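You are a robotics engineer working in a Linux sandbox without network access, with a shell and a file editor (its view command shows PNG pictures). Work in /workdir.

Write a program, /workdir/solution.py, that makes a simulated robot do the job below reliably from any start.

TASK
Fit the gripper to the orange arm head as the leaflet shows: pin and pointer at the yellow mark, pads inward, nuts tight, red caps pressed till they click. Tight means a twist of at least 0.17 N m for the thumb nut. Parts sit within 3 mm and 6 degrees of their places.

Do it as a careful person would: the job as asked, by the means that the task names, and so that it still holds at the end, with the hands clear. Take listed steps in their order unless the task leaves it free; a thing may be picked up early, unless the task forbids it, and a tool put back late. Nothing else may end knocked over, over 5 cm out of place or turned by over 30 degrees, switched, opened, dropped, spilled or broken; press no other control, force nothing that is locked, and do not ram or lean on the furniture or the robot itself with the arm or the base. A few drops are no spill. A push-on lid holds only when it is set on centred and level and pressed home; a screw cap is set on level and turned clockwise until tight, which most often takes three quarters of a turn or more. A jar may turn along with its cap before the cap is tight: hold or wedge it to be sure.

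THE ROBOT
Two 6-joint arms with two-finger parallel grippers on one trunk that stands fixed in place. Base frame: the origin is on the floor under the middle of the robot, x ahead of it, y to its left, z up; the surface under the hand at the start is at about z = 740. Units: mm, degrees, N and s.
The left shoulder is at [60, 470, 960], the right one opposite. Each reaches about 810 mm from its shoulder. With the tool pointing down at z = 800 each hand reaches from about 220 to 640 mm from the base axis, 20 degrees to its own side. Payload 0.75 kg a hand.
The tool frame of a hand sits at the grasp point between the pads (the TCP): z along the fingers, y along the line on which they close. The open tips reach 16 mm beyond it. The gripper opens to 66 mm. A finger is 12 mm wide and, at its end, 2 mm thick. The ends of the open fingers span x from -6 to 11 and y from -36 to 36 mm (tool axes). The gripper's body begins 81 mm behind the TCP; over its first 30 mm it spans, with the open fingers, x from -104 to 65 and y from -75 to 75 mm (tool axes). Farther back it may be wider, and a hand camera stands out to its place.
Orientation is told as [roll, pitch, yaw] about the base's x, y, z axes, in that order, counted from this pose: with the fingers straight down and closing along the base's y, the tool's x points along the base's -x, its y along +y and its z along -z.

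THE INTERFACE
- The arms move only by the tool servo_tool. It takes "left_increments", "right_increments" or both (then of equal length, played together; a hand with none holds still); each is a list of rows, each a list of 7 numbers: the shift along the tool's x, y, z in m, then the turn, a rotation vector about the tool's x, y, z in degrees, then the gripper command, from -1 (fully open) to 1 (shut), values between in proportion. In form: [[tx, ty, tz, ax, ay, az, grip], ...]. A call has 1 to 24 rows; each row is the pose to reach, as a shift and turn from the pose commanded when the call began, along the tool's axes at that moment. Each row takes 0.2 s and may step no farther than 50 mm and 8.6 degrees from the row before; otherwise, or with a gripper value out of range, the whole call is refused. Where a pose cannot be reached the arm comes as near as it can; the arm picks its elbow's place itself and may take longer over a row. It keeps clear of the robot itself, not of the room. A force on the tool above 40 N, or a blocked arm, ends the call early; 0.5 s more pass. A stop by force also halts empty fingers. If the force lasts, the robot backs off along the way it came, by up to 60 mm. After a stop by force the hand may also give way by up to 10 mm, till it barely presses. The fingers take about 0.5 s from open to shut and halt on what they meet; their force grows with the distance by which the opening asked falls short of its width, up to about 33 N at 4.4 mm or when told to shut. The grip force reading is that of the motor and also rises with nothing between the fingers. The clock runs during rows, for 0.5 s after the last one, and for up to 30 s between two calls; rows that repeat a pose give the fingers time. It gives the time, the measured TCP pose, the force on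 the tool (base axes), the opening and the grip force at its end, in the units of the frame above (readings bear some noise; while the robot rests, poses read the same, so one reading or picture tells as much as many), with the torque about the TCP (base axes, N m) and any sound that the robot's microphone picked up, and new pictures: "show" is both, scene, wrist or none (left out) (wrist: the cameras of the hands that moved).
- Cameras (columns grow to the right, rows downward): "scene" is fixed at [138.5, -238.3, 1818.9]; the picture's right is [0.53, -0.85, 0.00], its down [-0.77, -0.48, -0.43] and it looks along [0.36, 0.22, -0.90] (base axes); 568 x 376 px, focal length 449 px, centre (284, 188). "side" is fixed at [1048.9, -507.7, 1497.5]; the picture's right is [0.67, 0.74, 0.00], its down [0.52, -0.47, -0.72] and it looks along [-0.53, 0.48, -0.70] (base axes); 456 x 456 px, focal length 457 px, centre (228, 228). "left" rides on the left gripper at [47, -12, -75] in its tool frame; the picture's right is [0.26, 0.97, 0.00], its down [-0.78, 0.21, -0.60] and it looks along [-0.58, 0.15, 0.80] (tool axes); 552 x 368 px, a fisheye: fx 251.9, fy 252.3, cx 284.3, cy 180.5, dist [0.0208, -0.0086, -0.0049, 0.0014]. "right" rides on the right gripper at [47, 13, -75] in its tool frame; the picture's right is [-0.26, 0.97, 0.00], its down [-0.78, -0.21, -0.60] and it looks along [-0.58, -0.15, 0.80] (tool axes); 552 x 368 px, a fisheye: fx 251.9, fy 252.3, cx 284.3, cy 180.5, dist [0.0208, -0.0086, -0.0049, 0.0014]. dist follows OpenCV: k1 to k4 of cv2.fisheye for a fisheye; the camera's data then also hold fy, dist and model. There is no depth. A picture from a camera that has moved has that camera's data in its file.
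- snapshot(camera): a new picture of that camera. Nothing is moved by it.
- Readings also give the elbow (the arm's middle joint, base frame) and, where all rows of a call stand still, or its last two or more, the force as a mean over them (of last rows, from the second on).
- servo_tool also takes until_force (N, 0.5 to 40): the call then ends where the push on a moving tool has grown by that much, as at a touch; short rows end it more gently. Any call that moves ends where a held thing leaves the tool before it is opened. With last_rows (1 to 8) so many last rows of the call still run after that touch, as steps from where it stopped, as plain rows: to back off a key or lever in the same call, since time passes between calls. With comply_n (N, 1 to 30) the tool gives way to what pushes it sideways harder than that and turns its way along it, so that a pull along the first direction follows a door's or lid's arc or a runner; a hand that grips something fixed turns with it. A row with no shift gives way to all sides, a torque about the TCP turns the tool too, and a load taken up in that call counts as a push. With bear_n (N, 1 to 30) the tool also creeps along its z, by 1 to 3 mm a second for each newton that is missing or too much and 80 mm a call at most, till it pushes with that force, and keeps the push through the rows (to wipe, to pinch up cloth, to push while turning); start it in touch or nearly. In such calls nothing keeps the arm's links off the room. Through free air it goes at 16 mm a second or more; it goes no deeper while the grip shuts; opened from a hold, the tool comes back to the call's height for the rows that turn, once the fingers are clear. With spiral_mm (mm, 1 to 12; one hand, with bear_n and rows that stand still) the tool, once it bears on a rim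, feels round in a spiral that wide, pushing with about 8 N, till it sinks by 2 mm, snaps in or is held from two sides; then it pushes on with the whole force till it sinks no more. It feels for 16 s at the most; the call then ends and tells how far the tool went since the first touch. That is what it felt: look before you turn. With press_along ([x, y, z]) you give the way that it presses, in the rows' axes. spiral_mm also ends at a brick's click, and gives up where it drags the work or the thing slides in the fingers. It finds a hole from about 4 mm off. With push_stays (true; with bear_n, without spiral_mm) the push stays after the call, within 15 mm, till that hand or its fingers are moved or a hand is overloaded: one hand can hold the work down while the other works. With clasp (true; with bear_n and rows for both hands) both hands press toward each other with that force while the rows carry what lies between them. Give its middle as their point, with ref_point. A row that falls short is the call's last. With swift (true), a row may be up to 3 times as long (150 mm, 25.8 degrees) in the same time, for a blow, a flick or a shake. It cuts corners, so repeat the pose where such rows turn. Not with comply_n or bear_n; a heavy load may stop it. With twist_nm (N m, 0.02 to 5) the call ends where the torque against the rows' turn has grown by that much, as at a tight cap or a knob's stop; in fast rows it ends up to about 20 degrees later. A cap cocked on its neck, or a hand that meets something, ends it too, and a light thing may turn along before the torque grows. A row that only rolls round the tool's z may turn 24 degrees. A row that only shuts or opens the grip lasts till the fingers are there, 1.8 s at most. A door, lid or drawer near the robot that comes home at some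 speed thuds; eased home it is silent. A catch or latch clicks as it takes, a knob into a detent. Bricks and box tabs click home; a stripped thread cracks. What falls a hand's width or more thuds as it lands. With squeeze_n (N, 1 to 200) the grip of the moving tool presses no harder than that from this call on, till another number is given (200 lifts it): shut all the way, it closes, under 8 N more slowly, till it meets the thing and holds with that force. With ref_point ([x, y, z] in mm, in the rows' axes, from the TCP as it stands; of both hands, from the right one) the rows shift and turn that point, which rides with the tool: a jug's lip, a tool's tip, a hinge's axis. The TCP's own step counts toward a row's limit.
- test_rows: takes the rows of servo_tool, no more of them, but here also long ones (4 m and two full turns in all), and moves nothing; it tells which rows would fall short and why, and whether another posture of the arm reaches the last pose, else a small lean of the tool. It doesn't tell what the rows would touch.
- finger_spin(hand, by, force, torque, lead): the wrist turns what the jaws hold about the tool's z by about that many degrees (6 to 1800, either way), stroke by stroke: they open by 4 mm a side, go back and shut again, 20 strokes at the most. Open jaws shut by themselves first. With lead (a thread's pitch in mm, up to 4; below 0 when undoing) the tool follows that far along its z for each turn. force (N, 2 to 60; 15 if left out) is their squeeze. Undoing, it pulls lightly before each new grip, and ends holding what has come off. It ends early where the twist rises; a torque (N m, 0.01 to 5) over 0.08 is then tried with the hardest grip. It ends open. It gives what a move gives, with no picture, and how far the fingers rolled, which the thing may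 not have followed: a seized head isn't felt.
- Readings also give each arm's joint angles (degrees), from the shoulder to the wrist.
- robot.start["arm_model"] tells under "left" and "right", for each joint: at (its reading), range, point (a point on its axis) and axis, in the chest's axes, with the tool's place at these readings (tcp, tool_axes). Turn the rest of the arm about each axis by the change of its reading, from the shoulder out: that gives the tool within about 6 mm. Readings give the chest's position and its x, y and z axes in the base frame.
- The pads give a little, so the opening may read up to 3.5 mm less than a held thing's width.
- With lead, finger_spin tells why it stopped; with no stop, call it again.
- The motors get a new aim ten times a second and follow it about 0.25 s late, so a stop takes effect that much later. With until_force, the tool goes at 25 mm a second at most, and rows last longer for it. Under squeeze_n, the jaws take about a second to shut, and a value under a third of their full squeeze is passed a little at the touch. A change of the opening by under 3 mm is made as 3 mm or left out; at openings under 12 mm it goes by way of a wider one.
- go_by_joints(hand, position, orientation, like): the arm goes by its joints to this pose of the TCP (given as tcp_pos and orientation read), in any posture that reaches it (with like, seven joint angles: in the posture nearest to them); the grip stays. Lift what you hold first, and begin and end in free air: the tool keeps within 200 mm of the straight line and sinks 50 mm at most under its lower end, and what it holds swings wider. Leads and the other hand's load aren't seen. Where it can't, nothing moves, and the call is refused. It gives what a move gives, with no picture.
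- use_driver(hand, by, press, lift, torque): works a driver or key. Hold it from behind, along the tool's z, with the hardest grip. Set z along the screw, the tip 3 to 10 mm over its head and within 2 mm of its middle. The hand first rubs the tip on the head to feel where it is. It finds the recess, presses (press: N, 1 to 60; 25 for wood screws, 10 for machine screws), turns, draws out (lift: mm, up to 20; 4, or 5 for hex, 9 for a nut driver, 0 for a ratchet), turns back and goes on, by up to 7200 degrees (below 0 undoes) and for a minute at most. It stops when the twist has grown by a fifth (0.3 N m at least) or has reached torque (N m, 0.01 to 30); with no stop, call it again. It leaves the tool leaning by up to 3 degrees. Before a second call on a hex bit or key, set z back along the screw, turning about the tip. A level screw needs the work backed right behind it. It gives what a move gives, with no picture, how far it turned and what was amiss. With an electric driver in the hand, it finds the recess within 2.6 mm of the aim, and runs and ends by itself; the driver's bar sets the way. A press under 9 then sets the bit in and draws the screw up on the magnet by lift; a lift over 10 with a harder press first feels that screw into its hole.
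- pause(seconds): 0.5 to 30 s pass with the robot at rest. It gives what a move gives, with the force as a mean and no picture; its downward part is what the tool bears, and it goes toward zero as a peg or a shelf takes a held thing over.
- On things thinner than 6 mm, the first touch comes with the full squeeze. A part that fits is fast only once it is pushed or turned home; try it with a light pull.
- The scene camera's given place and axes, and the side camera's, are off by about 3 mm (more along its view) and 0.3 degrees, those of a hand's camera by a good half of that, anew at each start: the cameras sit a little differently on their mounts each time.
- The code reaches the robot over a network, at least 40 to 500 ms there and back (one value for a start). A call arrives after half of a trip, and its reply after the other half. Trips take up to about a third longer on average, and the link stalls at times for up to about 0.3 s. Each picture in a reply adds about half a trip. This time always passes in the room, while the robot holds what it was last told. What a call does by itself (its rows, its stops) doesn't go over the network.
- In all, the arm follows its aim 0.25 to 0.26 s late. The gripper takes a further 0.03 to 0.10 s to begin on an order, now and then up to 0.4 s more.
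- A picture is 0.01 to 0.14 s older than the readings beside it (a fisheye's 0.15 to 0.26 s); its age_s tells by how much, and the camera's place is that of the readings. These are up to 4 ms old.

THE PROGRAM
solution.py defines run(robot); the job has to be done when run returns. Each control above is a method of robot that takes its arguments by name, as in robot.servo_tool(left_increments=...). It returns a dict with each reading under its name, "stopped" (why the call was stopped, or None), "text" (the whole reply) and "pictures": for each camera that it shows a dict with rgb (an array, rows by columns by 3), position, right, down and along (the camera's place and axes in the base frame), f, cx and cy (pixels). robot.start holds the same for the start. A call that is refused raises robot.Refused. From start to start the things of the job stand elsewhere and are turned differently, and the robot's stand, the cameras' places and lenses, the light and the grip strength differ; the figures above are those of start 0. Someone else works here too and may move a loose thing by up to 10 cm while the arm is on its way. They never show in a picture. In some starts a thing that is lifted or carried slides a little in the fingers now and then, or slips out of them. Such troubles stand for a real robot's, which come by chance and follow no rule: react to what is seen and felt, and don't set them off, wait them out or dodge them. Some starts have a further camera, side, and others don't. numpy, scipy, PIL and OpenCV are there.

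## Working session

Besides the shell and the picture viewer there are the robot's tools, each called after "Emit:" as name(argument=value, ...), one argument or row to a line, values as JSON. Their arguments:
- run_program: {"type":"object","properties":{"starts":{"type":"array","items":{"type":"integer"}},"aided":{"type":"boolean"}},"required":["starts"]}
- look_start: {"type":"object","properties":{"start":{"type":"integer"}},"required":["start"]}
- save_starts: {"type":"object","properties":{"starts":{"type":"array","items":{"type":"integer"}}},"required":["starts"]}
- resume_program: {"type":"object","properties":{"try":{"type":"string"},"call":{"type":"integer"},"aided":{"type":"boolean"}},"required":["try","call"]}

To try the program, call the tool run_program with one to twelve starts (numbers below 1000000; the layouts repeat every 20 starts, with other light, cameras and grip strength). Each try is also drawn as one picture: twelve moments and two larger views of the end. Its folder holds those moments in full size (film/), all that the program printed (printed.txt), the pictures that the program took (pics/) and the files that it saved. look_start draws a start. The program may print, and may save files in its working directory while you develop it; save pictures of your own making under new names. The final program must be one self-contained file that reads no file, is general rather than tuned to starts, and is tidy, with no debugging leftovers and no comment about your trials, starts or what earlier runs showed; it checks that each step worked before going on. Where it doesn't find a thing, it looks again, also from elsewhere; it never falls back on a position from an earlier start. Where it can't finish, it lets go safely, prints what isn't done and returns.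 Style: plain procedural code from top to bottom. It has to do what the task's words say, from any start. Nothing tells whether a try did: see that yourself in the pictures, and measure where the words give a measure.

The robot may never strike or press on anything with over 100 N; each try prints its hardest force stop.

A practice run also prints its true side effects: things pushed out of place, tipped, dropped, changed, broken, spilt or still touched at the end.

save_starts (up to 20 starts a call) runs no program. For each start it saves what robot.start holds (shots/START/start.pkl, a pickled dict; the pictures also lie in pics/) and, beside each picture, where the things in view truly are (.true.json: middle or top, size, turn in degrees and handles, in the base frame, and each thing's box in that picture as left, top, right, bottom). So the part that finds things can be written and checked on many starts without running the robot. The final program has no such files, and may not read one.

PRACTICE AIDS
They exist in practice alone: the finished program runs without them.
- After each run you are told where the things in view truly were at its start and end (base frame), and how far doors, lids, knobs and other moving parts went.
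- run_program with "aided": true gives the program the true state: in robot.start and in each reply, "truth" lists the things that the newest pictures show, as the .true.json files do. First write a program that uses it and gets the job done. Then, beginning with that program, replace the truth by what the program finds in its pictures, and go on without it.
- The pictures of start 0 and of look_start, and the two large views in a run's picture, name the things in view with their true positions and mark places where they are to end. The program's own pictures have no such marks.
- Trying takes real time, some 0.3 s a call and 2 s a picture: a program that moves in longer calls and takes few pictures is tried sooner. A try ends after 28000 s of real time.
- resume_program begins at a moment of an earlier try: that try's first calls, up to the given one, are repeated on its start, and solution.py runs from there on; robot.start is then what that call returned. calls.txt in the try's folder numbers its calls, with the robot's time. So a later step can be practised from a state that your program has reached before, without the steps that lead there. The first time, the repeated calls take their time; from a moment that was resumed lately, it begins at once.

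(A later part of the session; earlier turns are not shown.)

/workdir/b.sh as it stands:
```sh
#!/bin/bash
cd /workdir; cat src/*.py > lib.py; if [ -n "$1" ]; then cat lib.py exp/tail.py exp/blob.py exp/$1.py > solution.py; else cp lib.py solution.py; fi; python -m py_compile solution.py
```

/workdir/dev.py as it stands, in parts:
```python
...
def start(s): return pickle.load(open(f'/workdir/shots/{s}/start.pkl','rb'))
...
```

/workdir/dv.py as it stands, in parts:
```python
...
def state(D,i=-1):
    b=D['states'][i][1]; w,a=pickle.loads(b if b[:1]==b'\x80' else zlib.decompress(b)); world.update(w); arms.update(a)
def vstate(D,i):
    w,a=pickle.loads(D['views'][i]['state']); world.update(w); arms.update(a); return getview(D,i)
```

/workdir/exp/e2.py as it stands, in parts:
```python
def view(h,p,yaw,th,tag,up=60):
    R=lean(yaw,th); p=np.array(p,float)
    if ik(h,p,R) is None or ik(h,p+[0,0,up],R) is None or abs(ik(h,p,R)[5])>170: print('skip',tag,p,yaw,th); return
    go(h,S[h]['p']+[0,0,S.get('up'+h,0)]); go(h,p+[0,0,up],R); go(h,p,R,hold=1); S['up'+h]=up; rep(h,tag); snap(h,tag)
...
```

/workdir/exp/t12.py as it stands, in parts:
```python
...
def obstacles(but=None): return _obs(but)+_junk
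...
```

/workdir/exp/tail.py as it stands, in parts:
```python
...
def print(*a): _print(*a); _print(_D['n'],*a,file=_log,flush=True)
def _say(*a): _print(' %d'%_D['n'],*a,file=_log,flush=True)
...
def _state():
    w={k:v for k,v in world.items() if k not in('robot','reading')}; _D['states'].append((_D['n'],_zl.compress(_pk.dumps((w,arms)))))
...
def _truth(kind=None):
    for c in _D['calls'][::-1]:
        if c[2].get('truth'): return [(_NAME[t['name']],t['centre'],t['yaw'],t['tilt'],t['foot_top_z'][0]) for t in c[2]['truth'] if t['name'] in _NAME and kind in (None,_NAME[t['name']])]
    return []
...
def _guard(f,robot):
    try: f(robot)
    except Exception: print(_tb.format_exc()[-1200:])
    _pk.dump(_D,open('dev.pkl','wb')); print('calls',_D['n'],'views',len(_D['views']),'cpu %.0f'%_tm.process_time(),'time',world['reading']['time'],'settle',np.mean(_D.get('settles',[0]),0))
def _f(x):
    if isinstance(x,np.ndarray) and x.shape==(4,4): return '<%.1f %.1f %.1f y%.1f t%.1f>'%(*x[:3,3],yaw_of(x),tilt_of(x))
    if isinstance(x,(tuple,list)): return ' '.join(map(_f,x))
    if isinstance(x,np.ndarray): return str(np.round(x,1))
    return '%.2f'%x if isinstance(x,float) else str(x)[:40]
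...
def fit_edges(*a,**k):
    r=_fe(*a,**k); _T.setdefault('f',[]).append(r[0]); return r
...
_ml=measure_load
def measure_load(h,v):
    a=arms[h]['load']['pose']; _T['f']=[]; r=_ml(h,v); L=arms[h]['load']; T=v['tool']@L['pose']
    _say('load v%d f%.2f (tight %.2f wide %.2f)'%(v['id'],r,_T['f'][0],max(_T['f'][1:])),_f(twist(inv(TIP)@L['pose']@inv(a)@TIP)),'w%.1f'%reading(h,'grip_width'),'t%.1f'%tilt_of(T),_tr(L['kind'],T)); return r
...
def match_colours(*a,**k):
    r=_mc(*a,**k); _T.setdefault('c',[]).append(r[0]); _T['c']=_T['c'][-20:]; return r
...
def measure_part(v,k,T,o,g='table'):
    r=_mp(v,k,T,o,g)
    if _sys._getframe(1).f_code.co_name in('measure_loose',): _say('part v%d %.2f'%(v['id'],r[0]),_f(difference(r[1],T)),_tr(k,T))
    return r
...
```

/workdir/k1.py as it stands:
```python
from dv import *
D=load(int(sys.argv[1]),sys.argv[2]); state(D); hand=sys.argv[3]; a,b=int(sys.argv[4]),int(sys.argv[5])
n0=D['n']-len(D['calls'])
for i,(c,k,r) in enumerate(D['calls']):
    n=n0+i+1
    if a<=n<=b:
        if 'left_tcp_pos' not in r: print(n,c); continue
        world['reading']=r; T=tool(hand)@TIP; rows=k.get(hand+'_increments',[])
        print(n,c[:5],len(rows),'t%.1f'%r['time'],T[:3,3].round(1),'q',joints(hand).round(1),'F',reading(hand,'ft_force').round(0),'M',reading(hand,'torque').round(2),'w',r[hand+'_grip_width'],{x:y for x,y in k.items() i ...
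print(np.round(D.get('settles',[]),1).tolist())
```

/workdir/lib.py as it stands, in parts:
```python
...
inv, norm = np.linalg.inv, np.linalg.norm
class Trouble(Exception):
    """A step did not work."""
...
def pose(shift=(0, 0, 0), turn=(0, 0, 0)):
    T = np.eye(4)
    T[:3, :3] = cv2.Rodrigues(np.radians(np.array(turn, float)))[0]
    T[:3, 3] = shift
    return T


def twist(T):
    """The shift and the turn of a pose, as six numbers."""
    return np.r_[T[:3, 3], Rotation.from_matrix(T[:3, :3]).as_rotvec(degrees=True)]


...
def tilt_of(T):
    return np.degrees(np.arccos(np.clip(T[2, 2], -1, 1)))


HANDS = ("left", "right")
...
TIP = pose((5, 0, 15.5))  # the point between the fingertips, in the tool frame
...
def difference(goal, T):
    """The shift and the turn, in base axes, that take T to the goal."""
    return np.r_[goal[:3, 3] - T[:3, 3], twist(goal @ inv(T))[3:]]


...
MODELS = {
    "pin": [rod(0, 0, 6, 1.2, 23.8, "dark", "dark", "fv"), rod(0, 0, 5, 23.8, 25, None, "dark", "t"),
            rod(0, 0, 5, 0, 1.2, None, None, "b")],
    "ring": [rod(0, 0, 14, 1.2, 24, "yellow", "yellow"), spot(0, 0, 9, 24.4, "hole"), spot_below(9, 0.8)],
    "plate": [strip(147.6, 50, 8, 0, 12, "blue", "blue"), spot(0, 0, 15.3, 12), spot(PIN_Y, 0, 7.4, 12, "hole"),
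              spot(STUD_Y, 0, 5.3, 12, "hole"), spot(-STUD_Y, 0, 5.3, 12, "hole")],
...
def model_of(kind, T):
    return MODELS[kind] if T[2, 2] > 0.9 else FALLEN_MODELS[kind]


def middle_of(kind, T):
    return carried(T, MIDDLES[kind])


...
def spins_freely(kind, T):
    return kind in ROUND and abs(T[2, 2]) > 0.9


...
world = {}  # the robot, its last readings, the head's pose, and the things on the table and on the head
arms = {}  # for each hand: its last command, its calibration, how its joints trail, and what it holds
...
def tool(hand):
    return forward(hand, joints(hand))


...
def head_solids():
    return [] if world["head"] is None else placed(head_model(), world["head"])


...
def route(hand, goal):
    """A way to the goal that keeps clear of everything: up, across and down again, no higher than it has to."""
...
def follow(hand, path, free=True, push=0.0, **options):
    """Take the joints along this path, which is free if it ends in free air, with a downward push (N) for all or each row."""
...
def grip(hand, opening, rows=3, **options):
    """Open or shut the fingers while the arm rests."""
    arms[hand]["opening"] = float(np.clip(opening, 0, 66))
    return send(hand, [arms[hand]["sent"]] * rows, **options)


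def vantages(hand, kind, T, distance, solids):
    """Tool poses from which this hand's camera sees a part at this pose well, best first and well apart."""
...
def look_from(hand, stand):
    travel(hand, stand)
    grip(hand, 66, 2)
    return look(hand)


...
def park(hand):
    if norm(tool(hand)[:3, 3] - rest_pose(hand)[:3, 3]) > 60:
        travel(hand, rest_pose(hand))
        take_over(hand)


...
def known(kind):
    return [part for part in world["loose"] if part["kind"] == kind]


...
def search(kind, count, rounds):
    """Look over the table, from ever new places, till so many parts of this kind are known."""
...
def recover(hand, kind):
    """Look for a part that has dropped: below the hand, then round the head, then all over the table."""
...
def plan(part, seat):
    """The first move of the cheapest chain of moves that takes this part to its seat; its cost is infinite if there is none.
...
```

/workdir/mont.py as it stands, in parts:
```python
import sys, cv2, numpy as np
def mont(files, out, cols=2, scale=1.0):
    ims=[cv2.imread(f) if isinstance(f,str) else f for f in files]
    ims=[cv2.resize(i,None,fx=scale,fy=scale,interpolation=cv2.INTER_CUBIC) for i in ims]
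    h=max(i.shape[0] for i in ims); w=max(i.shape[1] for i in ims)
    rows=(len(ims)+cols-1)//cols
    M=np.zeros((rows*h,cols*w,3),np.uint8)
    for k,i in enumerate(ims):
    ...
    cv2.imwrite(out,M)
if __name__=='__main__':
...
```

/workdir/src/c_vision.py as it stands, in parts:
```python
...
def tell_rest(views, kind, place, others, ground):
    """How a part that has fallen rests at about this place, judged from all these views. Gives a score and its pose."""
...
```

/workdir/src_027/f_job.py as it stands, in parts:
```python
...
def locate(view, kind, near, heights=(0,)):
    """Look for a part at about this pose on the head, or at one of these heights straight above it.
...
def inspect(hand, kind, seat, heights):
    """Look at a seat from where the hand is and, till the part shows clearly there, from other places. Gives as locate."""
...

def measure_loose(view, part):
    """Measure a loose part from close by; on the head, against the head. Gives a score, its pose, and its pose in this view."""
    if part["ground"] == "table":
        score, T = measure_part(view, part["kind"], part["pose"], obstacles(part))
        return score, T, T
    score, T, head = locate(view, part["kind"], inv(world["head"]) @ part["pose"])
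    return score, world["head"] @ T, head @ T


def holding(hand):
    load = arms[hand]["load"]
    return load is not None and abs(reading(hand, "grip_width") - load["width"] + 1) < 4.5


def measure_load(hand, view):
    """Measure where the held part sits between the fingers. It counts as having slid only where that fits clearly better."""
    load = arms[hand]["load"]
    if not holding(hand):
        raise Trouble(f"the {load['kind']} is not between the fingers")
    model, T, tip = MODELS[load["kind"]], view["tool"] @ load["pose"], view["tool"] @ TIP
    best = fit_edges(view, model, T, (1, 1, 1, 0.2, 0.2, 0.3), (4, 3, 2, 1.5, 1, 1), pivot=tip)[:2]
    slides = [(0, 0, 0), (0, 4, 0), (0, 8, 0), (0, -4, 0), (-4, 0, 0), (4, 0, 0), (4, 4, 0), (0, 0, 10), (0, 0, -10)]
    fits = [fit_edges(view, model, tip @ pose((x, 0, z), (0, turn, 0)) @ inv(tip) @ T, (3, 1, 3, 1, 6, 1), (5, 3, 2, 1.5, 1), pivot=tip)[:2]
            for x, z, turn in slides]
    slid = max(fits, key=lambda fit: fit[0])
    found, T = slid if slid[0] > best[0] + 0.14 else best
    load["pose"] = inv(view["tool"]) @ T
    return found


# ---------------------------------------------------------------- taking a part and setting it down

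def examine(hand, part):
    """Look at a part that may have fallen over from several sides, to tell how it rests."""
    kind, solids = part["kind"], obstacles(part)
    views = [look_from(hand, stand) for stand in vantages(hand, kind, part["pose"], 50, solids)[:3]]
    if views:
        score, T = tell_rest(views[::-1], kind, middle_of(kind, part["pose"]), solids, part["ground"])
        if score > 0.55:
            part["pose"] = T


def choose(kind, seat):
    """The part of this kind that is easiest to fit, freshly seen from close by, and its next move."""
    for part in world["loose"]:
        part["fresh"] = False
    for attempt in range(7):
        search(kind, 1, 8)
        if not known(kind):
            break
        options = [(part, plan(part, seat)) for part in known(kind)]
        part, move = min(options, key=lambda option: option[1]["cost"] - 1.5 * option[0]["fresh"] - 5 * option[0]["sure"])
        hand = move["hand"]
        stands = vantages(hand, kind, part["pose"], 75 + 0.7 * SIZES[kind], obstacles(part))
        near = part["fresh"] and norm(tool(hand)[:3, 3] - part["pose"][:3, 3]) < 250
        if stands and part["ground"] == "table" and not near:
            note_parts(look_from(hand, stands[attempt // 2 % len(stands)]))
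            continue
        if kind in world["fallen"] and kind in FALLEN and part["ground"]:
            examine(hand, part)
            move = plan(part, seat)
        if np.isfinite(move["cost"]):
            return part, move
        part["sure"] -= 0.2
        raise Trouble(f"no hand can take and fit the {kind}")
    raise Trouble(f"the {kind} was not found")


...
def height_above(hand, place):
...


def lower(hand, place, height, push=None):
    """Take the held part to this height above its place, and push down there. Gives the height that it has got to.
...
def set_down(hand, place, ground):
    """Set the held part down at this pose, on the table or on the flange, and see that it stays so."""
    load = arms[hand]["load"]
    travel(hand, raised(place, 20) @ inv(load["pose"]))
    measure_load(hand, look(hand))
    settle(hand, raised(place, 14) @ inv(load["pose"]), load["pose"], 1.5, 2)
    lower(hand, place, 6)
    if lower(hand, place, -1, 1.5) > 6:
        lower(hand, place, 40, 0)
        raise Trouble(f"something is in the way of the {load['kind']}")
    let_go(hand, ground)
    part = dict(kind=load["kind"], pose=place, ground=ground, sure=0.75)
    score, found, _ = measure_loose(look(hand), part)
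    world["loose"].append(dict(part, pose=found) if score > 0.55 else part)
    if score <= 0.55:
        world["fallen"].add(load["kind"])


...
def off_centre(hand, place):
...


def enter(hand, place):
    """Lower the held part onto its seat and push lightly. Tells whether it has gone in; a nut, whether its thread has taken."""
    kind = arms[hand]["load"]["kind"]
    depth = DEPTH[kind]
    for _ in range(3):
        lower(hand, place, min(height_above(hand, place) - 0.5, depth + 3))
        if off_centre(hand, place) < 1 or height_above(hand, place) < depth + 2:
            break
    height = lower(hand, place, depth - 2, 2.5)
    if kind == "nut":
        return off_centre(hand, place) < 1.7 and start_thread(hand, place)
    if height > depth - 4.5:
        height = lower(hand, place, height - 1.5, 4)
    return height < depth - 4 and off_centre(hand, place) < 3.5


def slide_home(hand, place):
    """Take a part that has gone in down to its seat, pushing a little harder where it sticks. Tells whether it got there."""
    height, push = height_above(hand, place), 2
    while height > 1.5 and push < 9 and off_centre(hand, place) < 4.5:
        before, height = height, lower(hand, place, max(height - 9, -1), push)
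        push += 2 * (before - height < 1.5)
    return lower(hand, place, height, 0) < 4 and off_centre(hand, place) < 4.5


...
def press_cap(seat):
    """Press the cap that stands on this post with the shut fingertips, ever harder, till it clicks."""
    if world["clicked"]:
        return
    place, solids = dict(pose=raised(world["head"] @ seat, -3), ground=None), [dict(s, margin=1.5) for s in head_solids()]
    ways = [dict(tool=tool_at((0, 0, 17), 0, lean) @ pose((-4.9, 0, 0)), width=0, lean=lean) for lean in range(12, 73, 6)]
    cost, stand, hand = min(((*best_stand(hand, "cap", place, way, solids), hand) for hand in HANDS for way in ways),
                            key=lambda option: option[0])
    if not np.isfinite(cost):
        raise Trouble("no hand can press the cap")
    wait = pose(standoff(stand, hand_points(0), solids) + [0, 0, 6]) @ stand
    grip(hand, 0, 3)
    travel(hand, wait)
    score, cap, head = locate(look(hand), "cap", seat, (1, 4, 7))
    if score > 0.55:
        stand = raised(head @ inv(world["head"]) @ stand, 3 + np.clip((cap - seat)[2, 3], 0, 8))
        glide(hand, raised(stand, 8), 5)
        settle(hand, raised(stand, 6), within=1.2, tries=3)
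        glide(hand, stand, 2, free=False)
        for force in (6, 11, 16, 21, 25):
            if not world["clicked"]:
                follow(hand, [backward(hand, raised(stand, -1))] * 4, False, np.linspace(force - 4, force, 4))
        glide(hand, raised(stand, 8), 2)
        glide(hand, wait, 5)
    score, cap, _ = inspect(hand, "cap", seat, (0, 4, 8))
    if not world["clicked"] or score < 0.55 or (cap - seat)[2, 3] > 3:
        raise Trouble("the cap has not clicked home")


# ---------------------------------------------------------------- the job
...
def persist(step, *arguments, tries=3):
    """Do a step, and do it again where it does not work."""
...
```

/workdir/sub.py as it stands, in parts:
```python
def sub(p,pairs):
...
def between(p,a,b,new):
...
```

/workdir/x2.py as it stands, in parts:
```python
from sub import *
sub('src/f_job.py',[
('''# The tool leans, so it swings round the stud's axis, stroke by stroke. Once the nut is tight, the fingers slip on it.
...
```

```bash
cd /workdir && export OMP_NUM_THREADS=1; python k1.py 27 153 right 256 282 | cut -c1-200 | head -28; python k1.py 27 156 left 101 124 | cut -c1-200 | head -25
```

```text
256 servo 1 t577.0 [ 662.  -248.4  808.7] q [20.2 51.3 57.2  0.1 46.8 -0. ] F [-1. -0.  0.] M [-0.01  0.06 -0.01] w 37.6 {}  
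257 servo 24 t583.0 [ 709.1 -223.9  802.2] q [ 17.5  58.   50.2  15.9  38.9 139.2] F [-8. -4.  2.] M [-0.06  0.03  0.06] w 37.6 {}  
258 servo 4 t584.8 [ 712.  -224.1  772.5] q [ 17.4  61.2  50.1  18.2  35.3 150.2] F [-8. -2.  2.] M [-0.05  0.02 -0.04] w 37.6 {}  
259 servo 2 t586.2 [ 714.6 -225.5  770.7] q [ 17.2  61.7  49.6  18.2  34.9 150.4] F [-8. -2.  2.] M [-0.08  0.03  0.08] w 37.6 {}  
260 snapshot
261 servo 2 t588.4 [ 712.2 -227.6  763.4] q [ 17.1  62.1  49.9  18.5  35.  149.9] F [ 2. -0.  1.] M [0.   0.04 0.02] w 37.6 {}  
262 servo 1 t589.6 [ 712.1 -228.   763. ] q [ 17.1  62.1  49.9  18.3  35.  150. ] F [1. 0. 0.] M [0.02 0.04 0.06] w 37.6 {}  
263 servo 5 t591.6 [ 717.  -226.5  752.5] q [ 17.1  64.   48.8  19.4  33.  148.9] F [2. 0. 2.] M [-0.05  0.06 -0.03] w 37.6 {}  
264 servo 3 t593.2 [ 713.8 -227.9  769. ] q [ 17.1  61.7  49.7  17.8  35.2 150.4] F [10.  4. -4.] M [-0.02 -0.07  0.05] w 37.6 {}  
265 servo 24 t599.9 [ 663.4 -242.5  806.8] q [20.2 51.9 56.6  1.5 46.3 12.3] F [ 9.  3. -2.] M [-0.03  0.03 -0.07] w 37.6 {}  
266 servo 3 t601.6 [ 660.4 -245.6  810.8] q [20.4 51.  57.4  0.3 46.9  0.2] F [ 9.  3. -1.] M [ 0.03 -0.04 -0.09] w 37.6 {}  
267 servo 2 t603.2 [ 660.2 -245.4  811. ] q [20.5 50.9 57.4  0.3 46.9  0.1] F [ 8.  2. -2.] M [ 0.04 -0.07 -0.03] w 65.7 {}  
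268 snapshot
269 servo 1 t608.3 [ 659.6 -245.1  810.8] q [20.5 50.8 57.7  0.3 46.7  0.1] F [10.  4. -2.] M [-0.01  0.11 -0.04] w 37.6 {}  
270 servo 5 t610.2 [ 714.6 -225.2  772.6] q [20.6 62.  47.1 -0.4 34.8  0.6] F [-8. -5.  2.] M [-0.05  0.08  0.02] w 37.6 {}  
271 servo 2 t611.6 [ 712.3 -227.5  767.5] q [20.5 62.  47.9 -0.5 34.5  0.7] F [10.  4. -3.] M [0.03 0.02 0.03] w 37.6 {}  
272 snapshot
273 servo 2 t614.0 [ 714.5 -226.4  769. ] q [20.5 62.1 47.9 -0.6 33.7  1.1] F [-4. -2.  2.] M [-0.04  0.07  0.03] w 37.6 {}  
274 servo 2 t615.5 [ 711.6 -226.1  764.3] q [20.5 62.1 48.6 -0.  33.4  0.4] F [1. 1. 2.] M [ 0.    0.06 -0.01] w 37.6 {}  
275 servo 2 t617.0 [ 714.  -227.   768.3] q [20.4 62.1 47.9 -0.3 33.9  0.5] F [-6. -2.  1.] M [-0.05  0.1   0.01] w 37.6 {}  
276 servo 1 t618.1 [ 714.5 -227.2  768.5] q [20.4 62.1 47.9 -0.4 33.8  0.4] F [-5. -2.  2.] M [-0.02  0.05  0.05] w 37.6 {}  
277 servo 7 t620.6 [ 713.6 -226.7  743.2] q [20.7 64.8 47.5 -1.6 31.6  1.7] F [-9. -4.  2.] M [-0.03  0.09 -0.01] w 37.6 {}  
278 servo 4 t623.1 [ 714.9 -225.1  743.9] q [20.7 65.1 46.8 -1.3 31.8  1.7] F [1. 1. 1.] M [-0.01  0.08 -0.01] w 20.9 {}  
279 servo 6 t625.2 [ 713.5 -225.6  770.5] q [20.7 61.8 48.  -1.2 34.   1.5] F [ 9.  5. -4.] M [ 0.05 -0.06  0.  ] w 20.9 {}  
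280 snapshot
281 servo 24 t632.5 [ 543.  -125.5  913.1] q [ 40.1  45.4  46.1 -14.3  78.1  56.8] F [8. 8. 0.] M [0.02 0.01 0.05] w 20.9 {}  
282 servo 24 t638.4 [ 359.5 -115.4  804.2] q [ 62.7  45.7  73.3 -30.   83.4 132.5] F [ 1. -0.  1.] M [-0.06  0.07 -0.01] w 20.9 {}  
[[1.0, 0.5], [3.0, 0.9], [0.0, 0.4], [3.0, 1.0], [0.0, 0.9], [1.0, 1.9], [1.0, 0.5], [1.0, 0.7], [1.0, 1.7], [1.0, 1.0], [0.0, 1.7], [2.0, 0.6], [1.0, 0.5], [1.0, 0.7], [0.0, 1.4], [2.0, 0.7], [0.0, 0
101 servo 1 t191.2 [627.  233.5 822.7] q [22.6 43.9 68.6  0.3 42.6 -0. ] F [ 1. -1.  1.] M [0.05 0.08 0.03] w 43.6 {}  
102 servo 6 t193.1 [713.2 158.3 784.2] q [25.7 64.5 42.5 -1.  30.9  1.4] F [-9.  5.  2.] M [0.02 0.1  0.04] w 43.6 {}  
103 servo 2 t194.2 [709.2 159.3 780.9] q [25.7 64.2 43.3 -0.7 31.4  1. ] F [10. -6. -3.] M [0.02 0.04 0.04] w 43.6 {}  
104 snapshot
105 servo 2 t195.6 [708.7 162.7 778.5] q [25.5 63.7 45.  -0.7 30.   0.9] F [ 9. -5. -3.] M [0.   0.04 0.02] w 43.6 {}  
106 servo 2 t196.7 [711.9 160.  783.8] q [25.5 63.7 44.4 -0.4 29.5  1. ] F [-7.  3.  2.] M [0.04 0.11 0.04] w 43.6 {}  
107 servo 2 t197.8 [708.3 161.  776. ] q [25.7 63.6 45.9 -1.3 28.5  1.1] F [ 4. -2.  1.] M [ 0.01  0.06 -0.06] w 43.6 {}  
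108 servo 1 t198.6 [708.2 161.  775.8] q [25.7 63.6 45.9 -1.3 28.5  1.1] F [ 3. -1.  1.] M [ 0.06  0.07 -0.02] w 43.6 {}  
109 servo 5 t200.3 [712.3 158.2 765.6] q [25.7 65.9 43.8 -0.9 27.6  1.2] F [-9.  3.  2.] M [ 0.07  0.06 -0.03] w 43.6 {}  
110 servo 3 t201.6 [711.1 158.3 787.8] q [25.7 63.2 44.7 -0.6 29.6  0.9] F [10. -6. -4.] M [-0.06 -0.05  0.01] w 43.6 {}  
111 servo 6 t204.1 [660.5 184.1 825.2] q [25.5 56.2 44.5 -0.1 53.9  0.2] F [ 2. -1. -2.] M [ 0.01 -0.07 -0.02] w 43.6 {}  
112 servo 2 t205.3 [660.6 184.3 826.7] q [25.4 56.1 44.4 -0.  54.1 -0. ] F [ 4. -2. -3.] M [-0.01 -0.05  0.04] w 65.7 {}  
113 snapshot
114 servo 1 t208.2 [661.3 184.7 827.7] q [25.4 56.  44.4 -0.1 54.  -0. ] F [ 5. -3. -2.] M [ 0.04  0.07 -0.05] w 43.6 {}  
115 servo 10 t210.9 [709.2 159.3 785.2] q [ 31.   63.9  46.4 -38.8  31.2  52.9] F [-2.  0.  3.] M [0.   0.05 0.01] w 43.6 {}  
116 snapshot
117 servo 2 t212.4 [712.4 160.5 783.7] q [ 30.8  64.5  45.7 -39.2  30.8  53. ] F [-8.  4.  2.] M [0.   0.04 0.07] w 43.6 {}  
118 servo 2 t213.5 [711.7 161.4 779.7] q [ 30.7  64.6  46.3 -39.8  30.2  53.4] F [ 0. -0.  1.] M [-0.02  0.03 -0.01] w 43.6 {}  
119 servo 1 t214.4 [711.5 161.6 778.9] q [ 30.7  64.7  46.3 -39.8  30.2  53.4] F [0. 0. 2.] M [-0.01  0.05  0.  ] w 43.6 {}  
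120 servo 6 t216.2 [713.3 161.6 758.4] q [ 30.7  67.7  44.3 -41.5  29.5  55.6] F [-6.  5.  3.] M [0.07 0.06 0.02] w 43.6 {}  
121 servo 2 t217.4 [712.9 161.3 758.3] q [ 30.8  67.7  44.3 -41.5  29.6  55.7] F [ 2. -1. -2.] M [-0.03 -0.02 -0.01] w 43.6 {}  
122 servo 2 t218.4 [710.7 162.2 754.3] q [ 30.8  67.7  45.2 -42.2  29.3  56.3] F [ 9. -6. -4.] M [ 0.09  0.04 -0.01] w 43.6 {}  
123 servo 2 t219.6 [710.7 159.8 758.6] q [ 30.9  67.2  45.3 -41.4  29.1  55.5] F [ 8. -5. -4.] M [0.04 0.04 0.05] w 43.6 {}  
124 servo 4 t221.3 [709.8 159.5 758.4] q [ 30.9  67.   45.7 -41.2  28.9  55.4] F [ 9. -6.  0.] M [ 0.06  0.04 -0.03] w 26.8 {}  
[[0.0, 0.9], [2.0, 0.4], [3.0, 1.6], [1.0, 0.8], [0.0, 1.3], [1.0, 1.4], [1.0, 1.8], [3.0, 2.8], [0.0, 1.5], [2.0, 0.5], [3.0, 1.4], [1.0, 0.9], [0.0, 0.7], [0.0, 1.9], [1.0, 0.7], [1.0, 0.7], [1.0, 0
```

```bash
cd /workdir && python - <<'E'
from sub import *
f='src/f_job.py'
between(f,'def measure_loose(','def holding(','''def measure_loose(view, part):
    """Measure a loose part from close by; on the head, against the head. Gives a score, its pose, and its pose in this view."""
    kind, solids = part["kind"], obstacles(part)
    if part["ground"] != "table":
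        score, T, head = locate(view, kind, inv(world["head"]) @ part["pose"])
        return score, world["head"] @ T, head @ T
    score, T = measure_part(view, kind, part["pose"], solids)
    spread = (4, 4, 2, 0.01, 0.01, 0.01 if spins_freely(kind, T) else 3)
    return score, T, fit_edges(view, model_of(kind, T), T, spread, (2, 1.5, 1, 1), solids, pose(middle_of(kind, T)))[1]


''')
between(f,'def measure_load(','# ---------------------------------------------------------------- taking a part','''def measure_load(hand, view):
    """Measure where the held part sits between the fingers. It counts as having slid only where that fits clearly better."""
    load = arms[hand]["load"]
    if not holding(hand):
        raise Trouble(f"the {load['kind']} is not between the fingers")
    model, T, tip, solids = MODELS[load["kind"]], view["tool"] @ load["pose"], view["tool"] @ TIP, head_solids()
    down = -tip[2, :3] * [1, 0, 1] / norm(tip[2, [0, 2]])
    slides = [pose(down * way, (0, angle, 0)) for way in (0, 4, 8, 12) for angle in (0, -7, 7)]
    slides += [pose(turn=(0, angle, 0)) for angle in (-16, 16, -28, 28, -42, 42)] + [pose((4, 0, 0)), pose((-4, 0, 0)), pose((0, 0, -5))]
    fits = [fit_edges(view, model, T, (1, 1, 1, 0.2, 0.2, 0.3), (4, 3, 2, 1.5, 1, 1), solids, tip)]
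    fits += [fit_edges(view, model, tip @ slide @ inv(tip) @ T, (3, 1, 3, 1, 6, 1), (5, 3, 2, 1.5, 1), solids, tip) for slide in slides]
    scores = [found * np.sqrt(match_colours(view, model, fit, 0.5, solids, None)[0]) - 0.004 * norm(difference(fit, T)[3:])
              for found, fit, _ in fits]
    scores[0] += 0.12
    load["pose"] = inv(view["tool"]) @ fits[np.argmax(scores)][1]


''')
between(f,'def examine(','def choose(','''def examine(hand, part):
    """Look at a part that may have fallen over from several sides, to tell how it rests. Tells whether it is there."""
    kind, solids = part["kind"], obstacles(part)
    views = [look_from(hand, stand) for stand in vantages(hand, kind, part["pose"], 50, solids)[:3]]
    score, T = tell_rest(views[::-1], kind, middle_of(kind, part["pose"]), solids, part["ground"]) if views else (1, part["pose"])
    part.update(dict(pose=T) if score > 0.55 else dict(sure=0))
    return score > 0.55


''')
sub(f,[("""    for attempt in range(7):
        search(kind, 1, 8)
""","""    for attempt in range(9):
        world["loose"] = [part for part in world["loose"] if part["sure"] > 0.2]
        search(kind, 1, 8)
"""),
("""            examine(hand, part)
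            move = plan(part, seat)
""","""            if not examine(hand, part):
                continue
            move = plan(part, seat)
"""),
("if lower(hand, place, -1, 1.5) > 6:","if lower(hand, place, -2, 1.5) > 6:"),
("""            break
    height = lower(hand, place, depth - 2, 2.5)
""","""            break
    if height_above(hand, place) > depth + 8 or off_centre(hand, place) > 4:
        return False
    height = lower(hand, place, depth - 2, 2.5)
"""),
("    if height > depth - 4.5:\n","    if height > depth - 4.5 and off_centre(hand, place) < 3.5:\n"),
("return lower(hand, place, height, 0) < 4 and","return abs(lower(hand, place, height, 0)) < 4 and"),
("""    score, cap, _ = inspect(hand, "cap", seat, (0, 4, 8))
""","""    score, cap, _ = inspect(hand, "cap", seat, (0, 4, 8))
    if score < 0.55 and not world["clicked"]:
        recover(hand, "cap")
        persist(bring, "cap", seat)
"""),
])
sub('exp/tail.py',[("_T['f']=[]; r=_ml(h,v); L=","_T['f']=[]; _ml(h,v); r=0; L=")])
E
grep -n "measure_load(" src/*.py; grep -n "lower.*(0,) ->" runs/027_*/log.txt | awk '{for(i=1;i<=NF;i++) if($i=="->") print $(i+1)}' | sort -n | head -8 | tr '\n' ' '; cat sub.py; cat exp/t12.py
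```

```text
src/f_job.py:52:def measure_load(hand, view):
src/f_job.py:146:    measure_load(hand, look(hand))
src/f_job.py:207:    measure_load(hand, look(hand))
src/f_job.py:242:    measure_load(hand, view)
-9.9 -1.3 -1.1 -1.0 -1.0 -0.9 -0.9 -0.9 def sub(p,pairs):
    p='/workdir/'+p; s=open(p).read()
    for a,b in pairs:
        assert s.count(a)==1,(p,a,s.count(a)); s=s.replace(a,b)
    open(p,'w').write(s)
def between(p,a,b,new):
    p='/workdir/'+p; s=open(p).read(); assert s.count(a)==1,(a,s.count(a)); i=s.index(a); j=s.index(b,i) if b else len(s)
    open(p,'w').write(s[:i]+new+s[j:])

# ---- drop experiment
_junk=[]; _obs=obstacles
def obstacles(but=None): return _obs(but)+_junk
def _drop(hand,path,cut):
    load=arms[hand]['load']
    if cut>0:
        r=follow(hand,path[:cut])
    rest=(path[cut:cut+4]+[path[-1]]*4)[:4]
    poses=[forward(hand,q-arms[hand]['offsets']-trail(hand,q)[0]) for q in rest]
    arm=arms[hand]
    rows=[[*(twist(inv(arm['sent'])@T)*[1e-3,1e-3,1e-3,1,1,1]).tolist(),1 if i<1 else 1-min(load['width']+5,66)/33] for i,T in enumerate(poses)]
    r=ask('servo_tool',**{hand+'_increments':rows}); arm['sent']=read_pose(hand) if r['stopped'] else poses[-1]
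    at=forward(hand,rest[1])@load['pose']; arm['load']=None; arm['opening']=min(load['width']+5,66)
    return at
def _one(kind,seat,rng):
    part,move=choose(kind,seat); hand=move['hand']; take(part,move); load=arms[hand]['load']
    mode='A' if rng.random()<0.55 else 'B'
    if mode=='A':
        place=move['end']@inv(move['grasp']['tool'])
        path=route(hand,raised(place,20 if move['spot'] is not None else DEPTH[kind]+15)@inv(load['pose'])); cut=int(rng.integers(0,len(path)))
    else:
        shape=hand_points(load['width'],load); best=None
        for a in rng.permutation(12):
            T=pose((96*np.cos(a*.52),96*np.sin(a*.52),rng.uniform(0,25)))@tool(hand)
            if np.isfinite(strain(hand,T)) and on_map(world['table'],T[None,:3,3])[0]>70:
                p=straight(hand,tool(hand),T,24)
                if min(clearance(forward(hand,q),shape,obstacles()) for q in p)>8: best=p; break
        path=best or [joints(hand)]*3; cut=1
    at=_drop(hand,path,cut); grip(hand,66,3); ids=[look(hand)['id']]
    under=upright(*at[:2,3],TABLE_Z if distances(head_solids(),np.array([[*at[:2,3],TABLE_Z+30]]))[0]>0 else FLANGE_Z)
    glide(hand,within_reach(hand,raised(tool(hand),50)),20)
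    for stand in vantages(hand,'pin',under,150,obstacles())[:2]: ids.append(look_from(hand,stand)['id'])
    park(hand); ids.append(look('scene')['id'])
    ts=[t for c in _D['calls'][-9:] for t in c[2].get('truth') or [] if _NAME.get(t['name'])==kind]
    ts=[t for t in ts if not any(p['kind']==kind and norm(p['pose'][:2,3]-t['centre'][:2])<12 for p in world['loose']) and not any(norm(j['centre']-t['centre'][:2])<3 for j in _junk)]
    t=min(ts[::-1],key=lambda t:norm(np.array(t['centre'][:2])-at[:2,3]),default=None)
    if t:
        c=np.array(t['centre'],float)
        for stand in vantages(hand,'pin',upright(*c[:2],c[2]-12),75+0.7*extent(MODELS[kind])[1],obstacles())[:1]: ids.append(look_from(hand,stand)['id'])
        _junk.append(rod(c[0],c[1],max(t['size'][:2])/2+2,TABLE_Z,t['foot_top_z'][1]))
    _D.setdefault('drops',[]).append(dict(kind=kind,mode=mode,at=at,ids=ids,truth=t,hand=hand,lean=load['lean']))
    _say('DROP',kind,mode,'lean',load['lean'],_f(at),'->',t and (t['centre'],t['yaw'],t['tilt'],t['foot_top_z']))
def _exp(robot):
    begin(robot); survey(); _state(); world['tried']=[]; world['detours']=0
    rng=np.random.default_rng(int(abs(robot.start['right_tcp_pos'][0])*1000+abs(robot.start['left_tcp_pos'][2])*10))
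    _np=globals()['note_parts']
    def note(view):
        _np(view); world['loose']=[p for p in world['loose'] if not any(norm(j['centre']-p['pose'][:2,3])<22 for j in _junk)]
    globals()['note_parts']=note
    globals()['search']=lambda kind: None
    for i in [0,1,6,8,10,7,9,11,4,2,3]:
        kind,seat=STEPS[i]
        if not any(p['kind']==kind for p in world['loose']): continue
        try: free_hands(); _one(kind,seat,rng)
        except Exception as t: print('FAILED',kind,repr(t)[:150])
def run(robot): _guard(_exp,robot)
```

```bash
cd /workdir && grep -H "\[st\]\|not between\|has left" runs/02[2357]_*/log.txt | cut -c1-200 | head -40
```

```text
runs/022_start80/log.txt: 639   [st] stopped in row 2 (left hand): the force on the tool passed its limit at 40 N (the readings are from after the 
runs/022_start80/log.txt: 643   [st] stopped in row 2 (left hand): the force on the tool passed its limit at 40 N (the readings are from after the 
runs/022_start82/log.txt: 429   [st] stopped in row 6 (right hand): the held thing left the tool; the commanded pose is now the measured one
runs/022_start82/log.txt:430 Trying again: the nut is not between the fingers
runs/022_start83/log.txt: 442   [st] stopped in row 15 (left hand): the held thing left the tool; the commanded pose is now the measured one
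runs/022_start86/log.txt: 602   [st] stopped in row 2 (left hand): the force on the tool passed its limit at 40 N (the readings are from after the 
runs/022_start87/log.txt: 74   [st] stopped in row 24 (left hand): the held thing left the tool; the commanded pose is now the measured one
runs/022_start88/log.txt: 552   [st] stopped in row 24 (left hand): the held thing left the tool; the commanded pose is now the measured one
runs/022_start88/log.txt: 667   [st] stopped in row 5 (left hand): the force on the tool passed its limit at 40 N (the readings are from after the 
runs/022_start90/log.txt: 556   [st] stopped in row 17 (left hand): the held thing left the tool; the commanded pose is now the measured one
runs/022_start90/log.txt: 562   [st] stopped in row 17 (left hand): the held thing left the tool; the commanded pose is now the measured one
runs/022_start98/log.txt: 126   [st] stopped in row 14 (left hand): the held thing left the tool; the commanded pose is now the measured one
runs/023_start107/log.txt: 103   [st] stopped in row 6 (right hand): the held thing left the tool; the commanded pose is now the measured one
runs/023_start107/log.txt:104 FAILED ring Trouble('the ring is not between the fingers')
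runs/025_start133/log.txt: 213   [st] stopped in row 5 (left hand): the held thing left the tool; the commanded pose is now the measured one
runs/025_start133/log.txt: 751   [st] stopped in row 12 (right hand): the force on the tool passed its limit at 44 N (the readings are from after th
runs/025_start133/log.txt: 830   [st] stopped in row 12 (right hand): the force on the tool passed its limit at 41 N (the readings are from after th
runs/025_start137/log.txt: 744   [st] stopped in row 12 (left hand): the force on the tool passed its limit at 45 N (the readings are from after the
runs/025_start137/log.txt: 767   [st] stopped in row 11 (left hand): the force on the tool passed its limit at 40 N (the readings are from after the
runs/025_start137/log.txt: 768   [st] stopped in row 11 (left hand): the force on the tool passed its limit at 40 N (the readings are from after the
runs/025_start138/log.txt: 247   [st] stopped in row 3 (right hand): the force on the tool passed its limit at 40 N (the readings are from after the
runs/025_start138/log.txt: 248   [st] stopped in row 5 (right hand): the force on the tool passed its limit at 40 N (the readings are from after the
runs/025_start138/log.txt: 249   [st] stopped in row 5 (right hand): the force on the tool passed its limit at 40 N (the readings are from after the
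runs/025_start138/log.txt: 250   [st] stopped in row 6 (right hand): the force on the tool passed its limit at 40 N (the readings are from after the
runs/025_start138/log.txt: 251   [st] stopped in row 6 (right hand): the force on the tool passed its limit at 40 N (the readings are from after the
runs/025_start138/log.txt: 252   [st] stopped in row 5 (right hand): the force on the tool passed its limit at 40 N (the readings are from after the
runs/025_start138/log.txt: 253   [st] stopped in row 6 (right hand): the force on the tool passed its limit at 40 N (the readings are from after the
runs/025_start138/log.txt: 254   [st] stopped in row 5 (right hand): the force on the tool passed its limit at 40 N (the readings are from after the
runs/025_start139/log.txt: 197   [st] stopped in row 3 (left hand): the force on the tool passed its limit at 40 N (the readings are from after the 
runs/025_start139/log.txt: 198   [st] stopped in row 6 (left hand): the arm was blocked; the commanded pose is now the measured one
runs/025_start139/log.txt: 199   [st] stopped in row 6 (left hand): the arm was blocked; the commanded pose is now the measured one
runs/025_start139/log.txt: 200   [st] stopped in row 6 (left hand): the arm was blocked; the commanded pose is now the measured one
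runs/025_start139/log.txt: 201   [st] stopped in row 6 (left hand): the arm was blocked; the commanded pose is now the measured one
runs/025_start139/log.txt: 202   [st] stopped in row 7 (left hand): the arm was blocked; the commanded pose is now the measured one
runs/025_start139/log.txt: 203   [st] stopped in row 6 (left hand): the arm was blocked; the commanded pose is now the measured one
runs/025_start139/log.txt: 204   [st] stopped in row 5 (left hand): the arm was blocked; the commanded pose is now the measured one
runs/027_start145/log.txt: 552   [st] stopped in row 18 (left hand): the held thing left the tool; the commanded pose is now the measured one
```

```bash
cd /workdir && cat > exp/inject.py <<'E'
# ---- practice only: open the gripper in mid carry on some steps, to exercise the recovery
_tv=travel
def travel(hand,goal):
    load=arms[hand]['load']; n=len(world['fitted'])
    if load and n in _T['inject']:
        _T['inject'].remove(n)
        for other in HANDS:
            if other!=hand: park(other)
        path=route(hand,goal); cut=max(1,int(len(path)*_T['rng'].uniform(.1,.8)))
        follow(hand,path[:cut]); at=tool(hand)@load['pose']
        arms[hand]['opening']=min(load['width']+5,66); follow(hand,(path[cut:cut+2]+[path[-1]]*2)[:2]); grip(hand,arms[hand]['opening'],2); grip(hand,0,3)
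        _say('DROP',load['kind'],_f(at))
        raise Trouble('injected drop')
    _tv(hand,goal)
_rc=recover
def recover(hand,kind):
    _rc(hand,kind); _say('recovered',kind,[(_f(p['pose']),p['ground'],round(p['sure'],2)) for p in known(kind)],'TRUE',[(t[1],t[3]) for t in _truth(kind)])
_fp=fit_part
def fit_part(kind,seat): _state(); _fp(kind,seat)
_run=run
def run(robot):
    _T['rng']=np.random.default_rng(int(abs(robot.start['right_tcp_pos'][0])*1000+abs(robot.start['left_tcp_pos'][2])*10))
    _T['inject']=set(_T['rng'].choice(12,4,replace=False).tolist()); _say('inject',_T['inject'])
    _guard(_run,robot)
E
./b.sh inject; export OMP_NUM_THREADS=1; cat > z6.py <<'E'
from dv import *
for a in sys.argv[1:]:
    r,s,i=map(int,a.split(':')); D=load(r,s); state(D); v=vstate(D,i); h=v['cam']; L=arms[h]['load']; T0=L['pose']
    world['reading']=[c[2] for c in D['calls'][:v['call']] if 'left_tcp_pos' in c[2]][-1]
    measure_load(h,v); print(a,L['kind'],twist(inv(TIP)@L['pose']@inv(T0)@TIP),tilt_of(v['tool']@L['pose']))
D=load(27,152); state(D); v=vstate(D,93); p=known('cap')[0]
for p in known('cap'): s,a,b=measure_loose(v,p); print(s,a[:3,3],b[:3,3])
E
python z6.py 27:159:73 27:159:74 27:159:75 27:159:76 27:152:46 27:152:47 27:152:98 25:133:46 25:127:49 27:145:55
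```

```text
27:159:73 finger [-0.43  0.43  0.42  0.01 -0.04  0.42] 0.4025547612931234
27:159:74 finger [ 7.1  -0.1   1.91 -0.    1.95  0.51] 2.116975854647679
27:159:75 finger [ 7.21  0.06  2.73 -0.12  2.44  0.41] 2.6513129433505793
27:159:76 finger [ 8.56  1.24  7.95 -1.08  5.67  1.29] 6.399767663967354
27:152:46 washer [-0.51  0.5   0.31 -0.    0.01 -0.  ] 0.39894904586534924
27:152:47 washer [-0.05  0.    0.24 -0.    0.   -0.  ] 0.8856616418262712
27:152:98 cap [  0.18   0.     1.38   0.27 -13.49  -0.13] 14.281481000248451
25:133:46 body [ 0.72 -0.59 -1.04  0.16 15.69  0.15] 15.136234741975363
25:127:49 washer [-0.48  0.71  0.28  0.   -0.01  0.  ] 0.07813973115606847
27:145:55 washer [-0.05 -0.14  0.34  0.    0.    0.  ] 0.343237013163323
0.7016471967435841 [ 480.23 -218.28  739.69] [ 478.08 -214.83  736.29]
```

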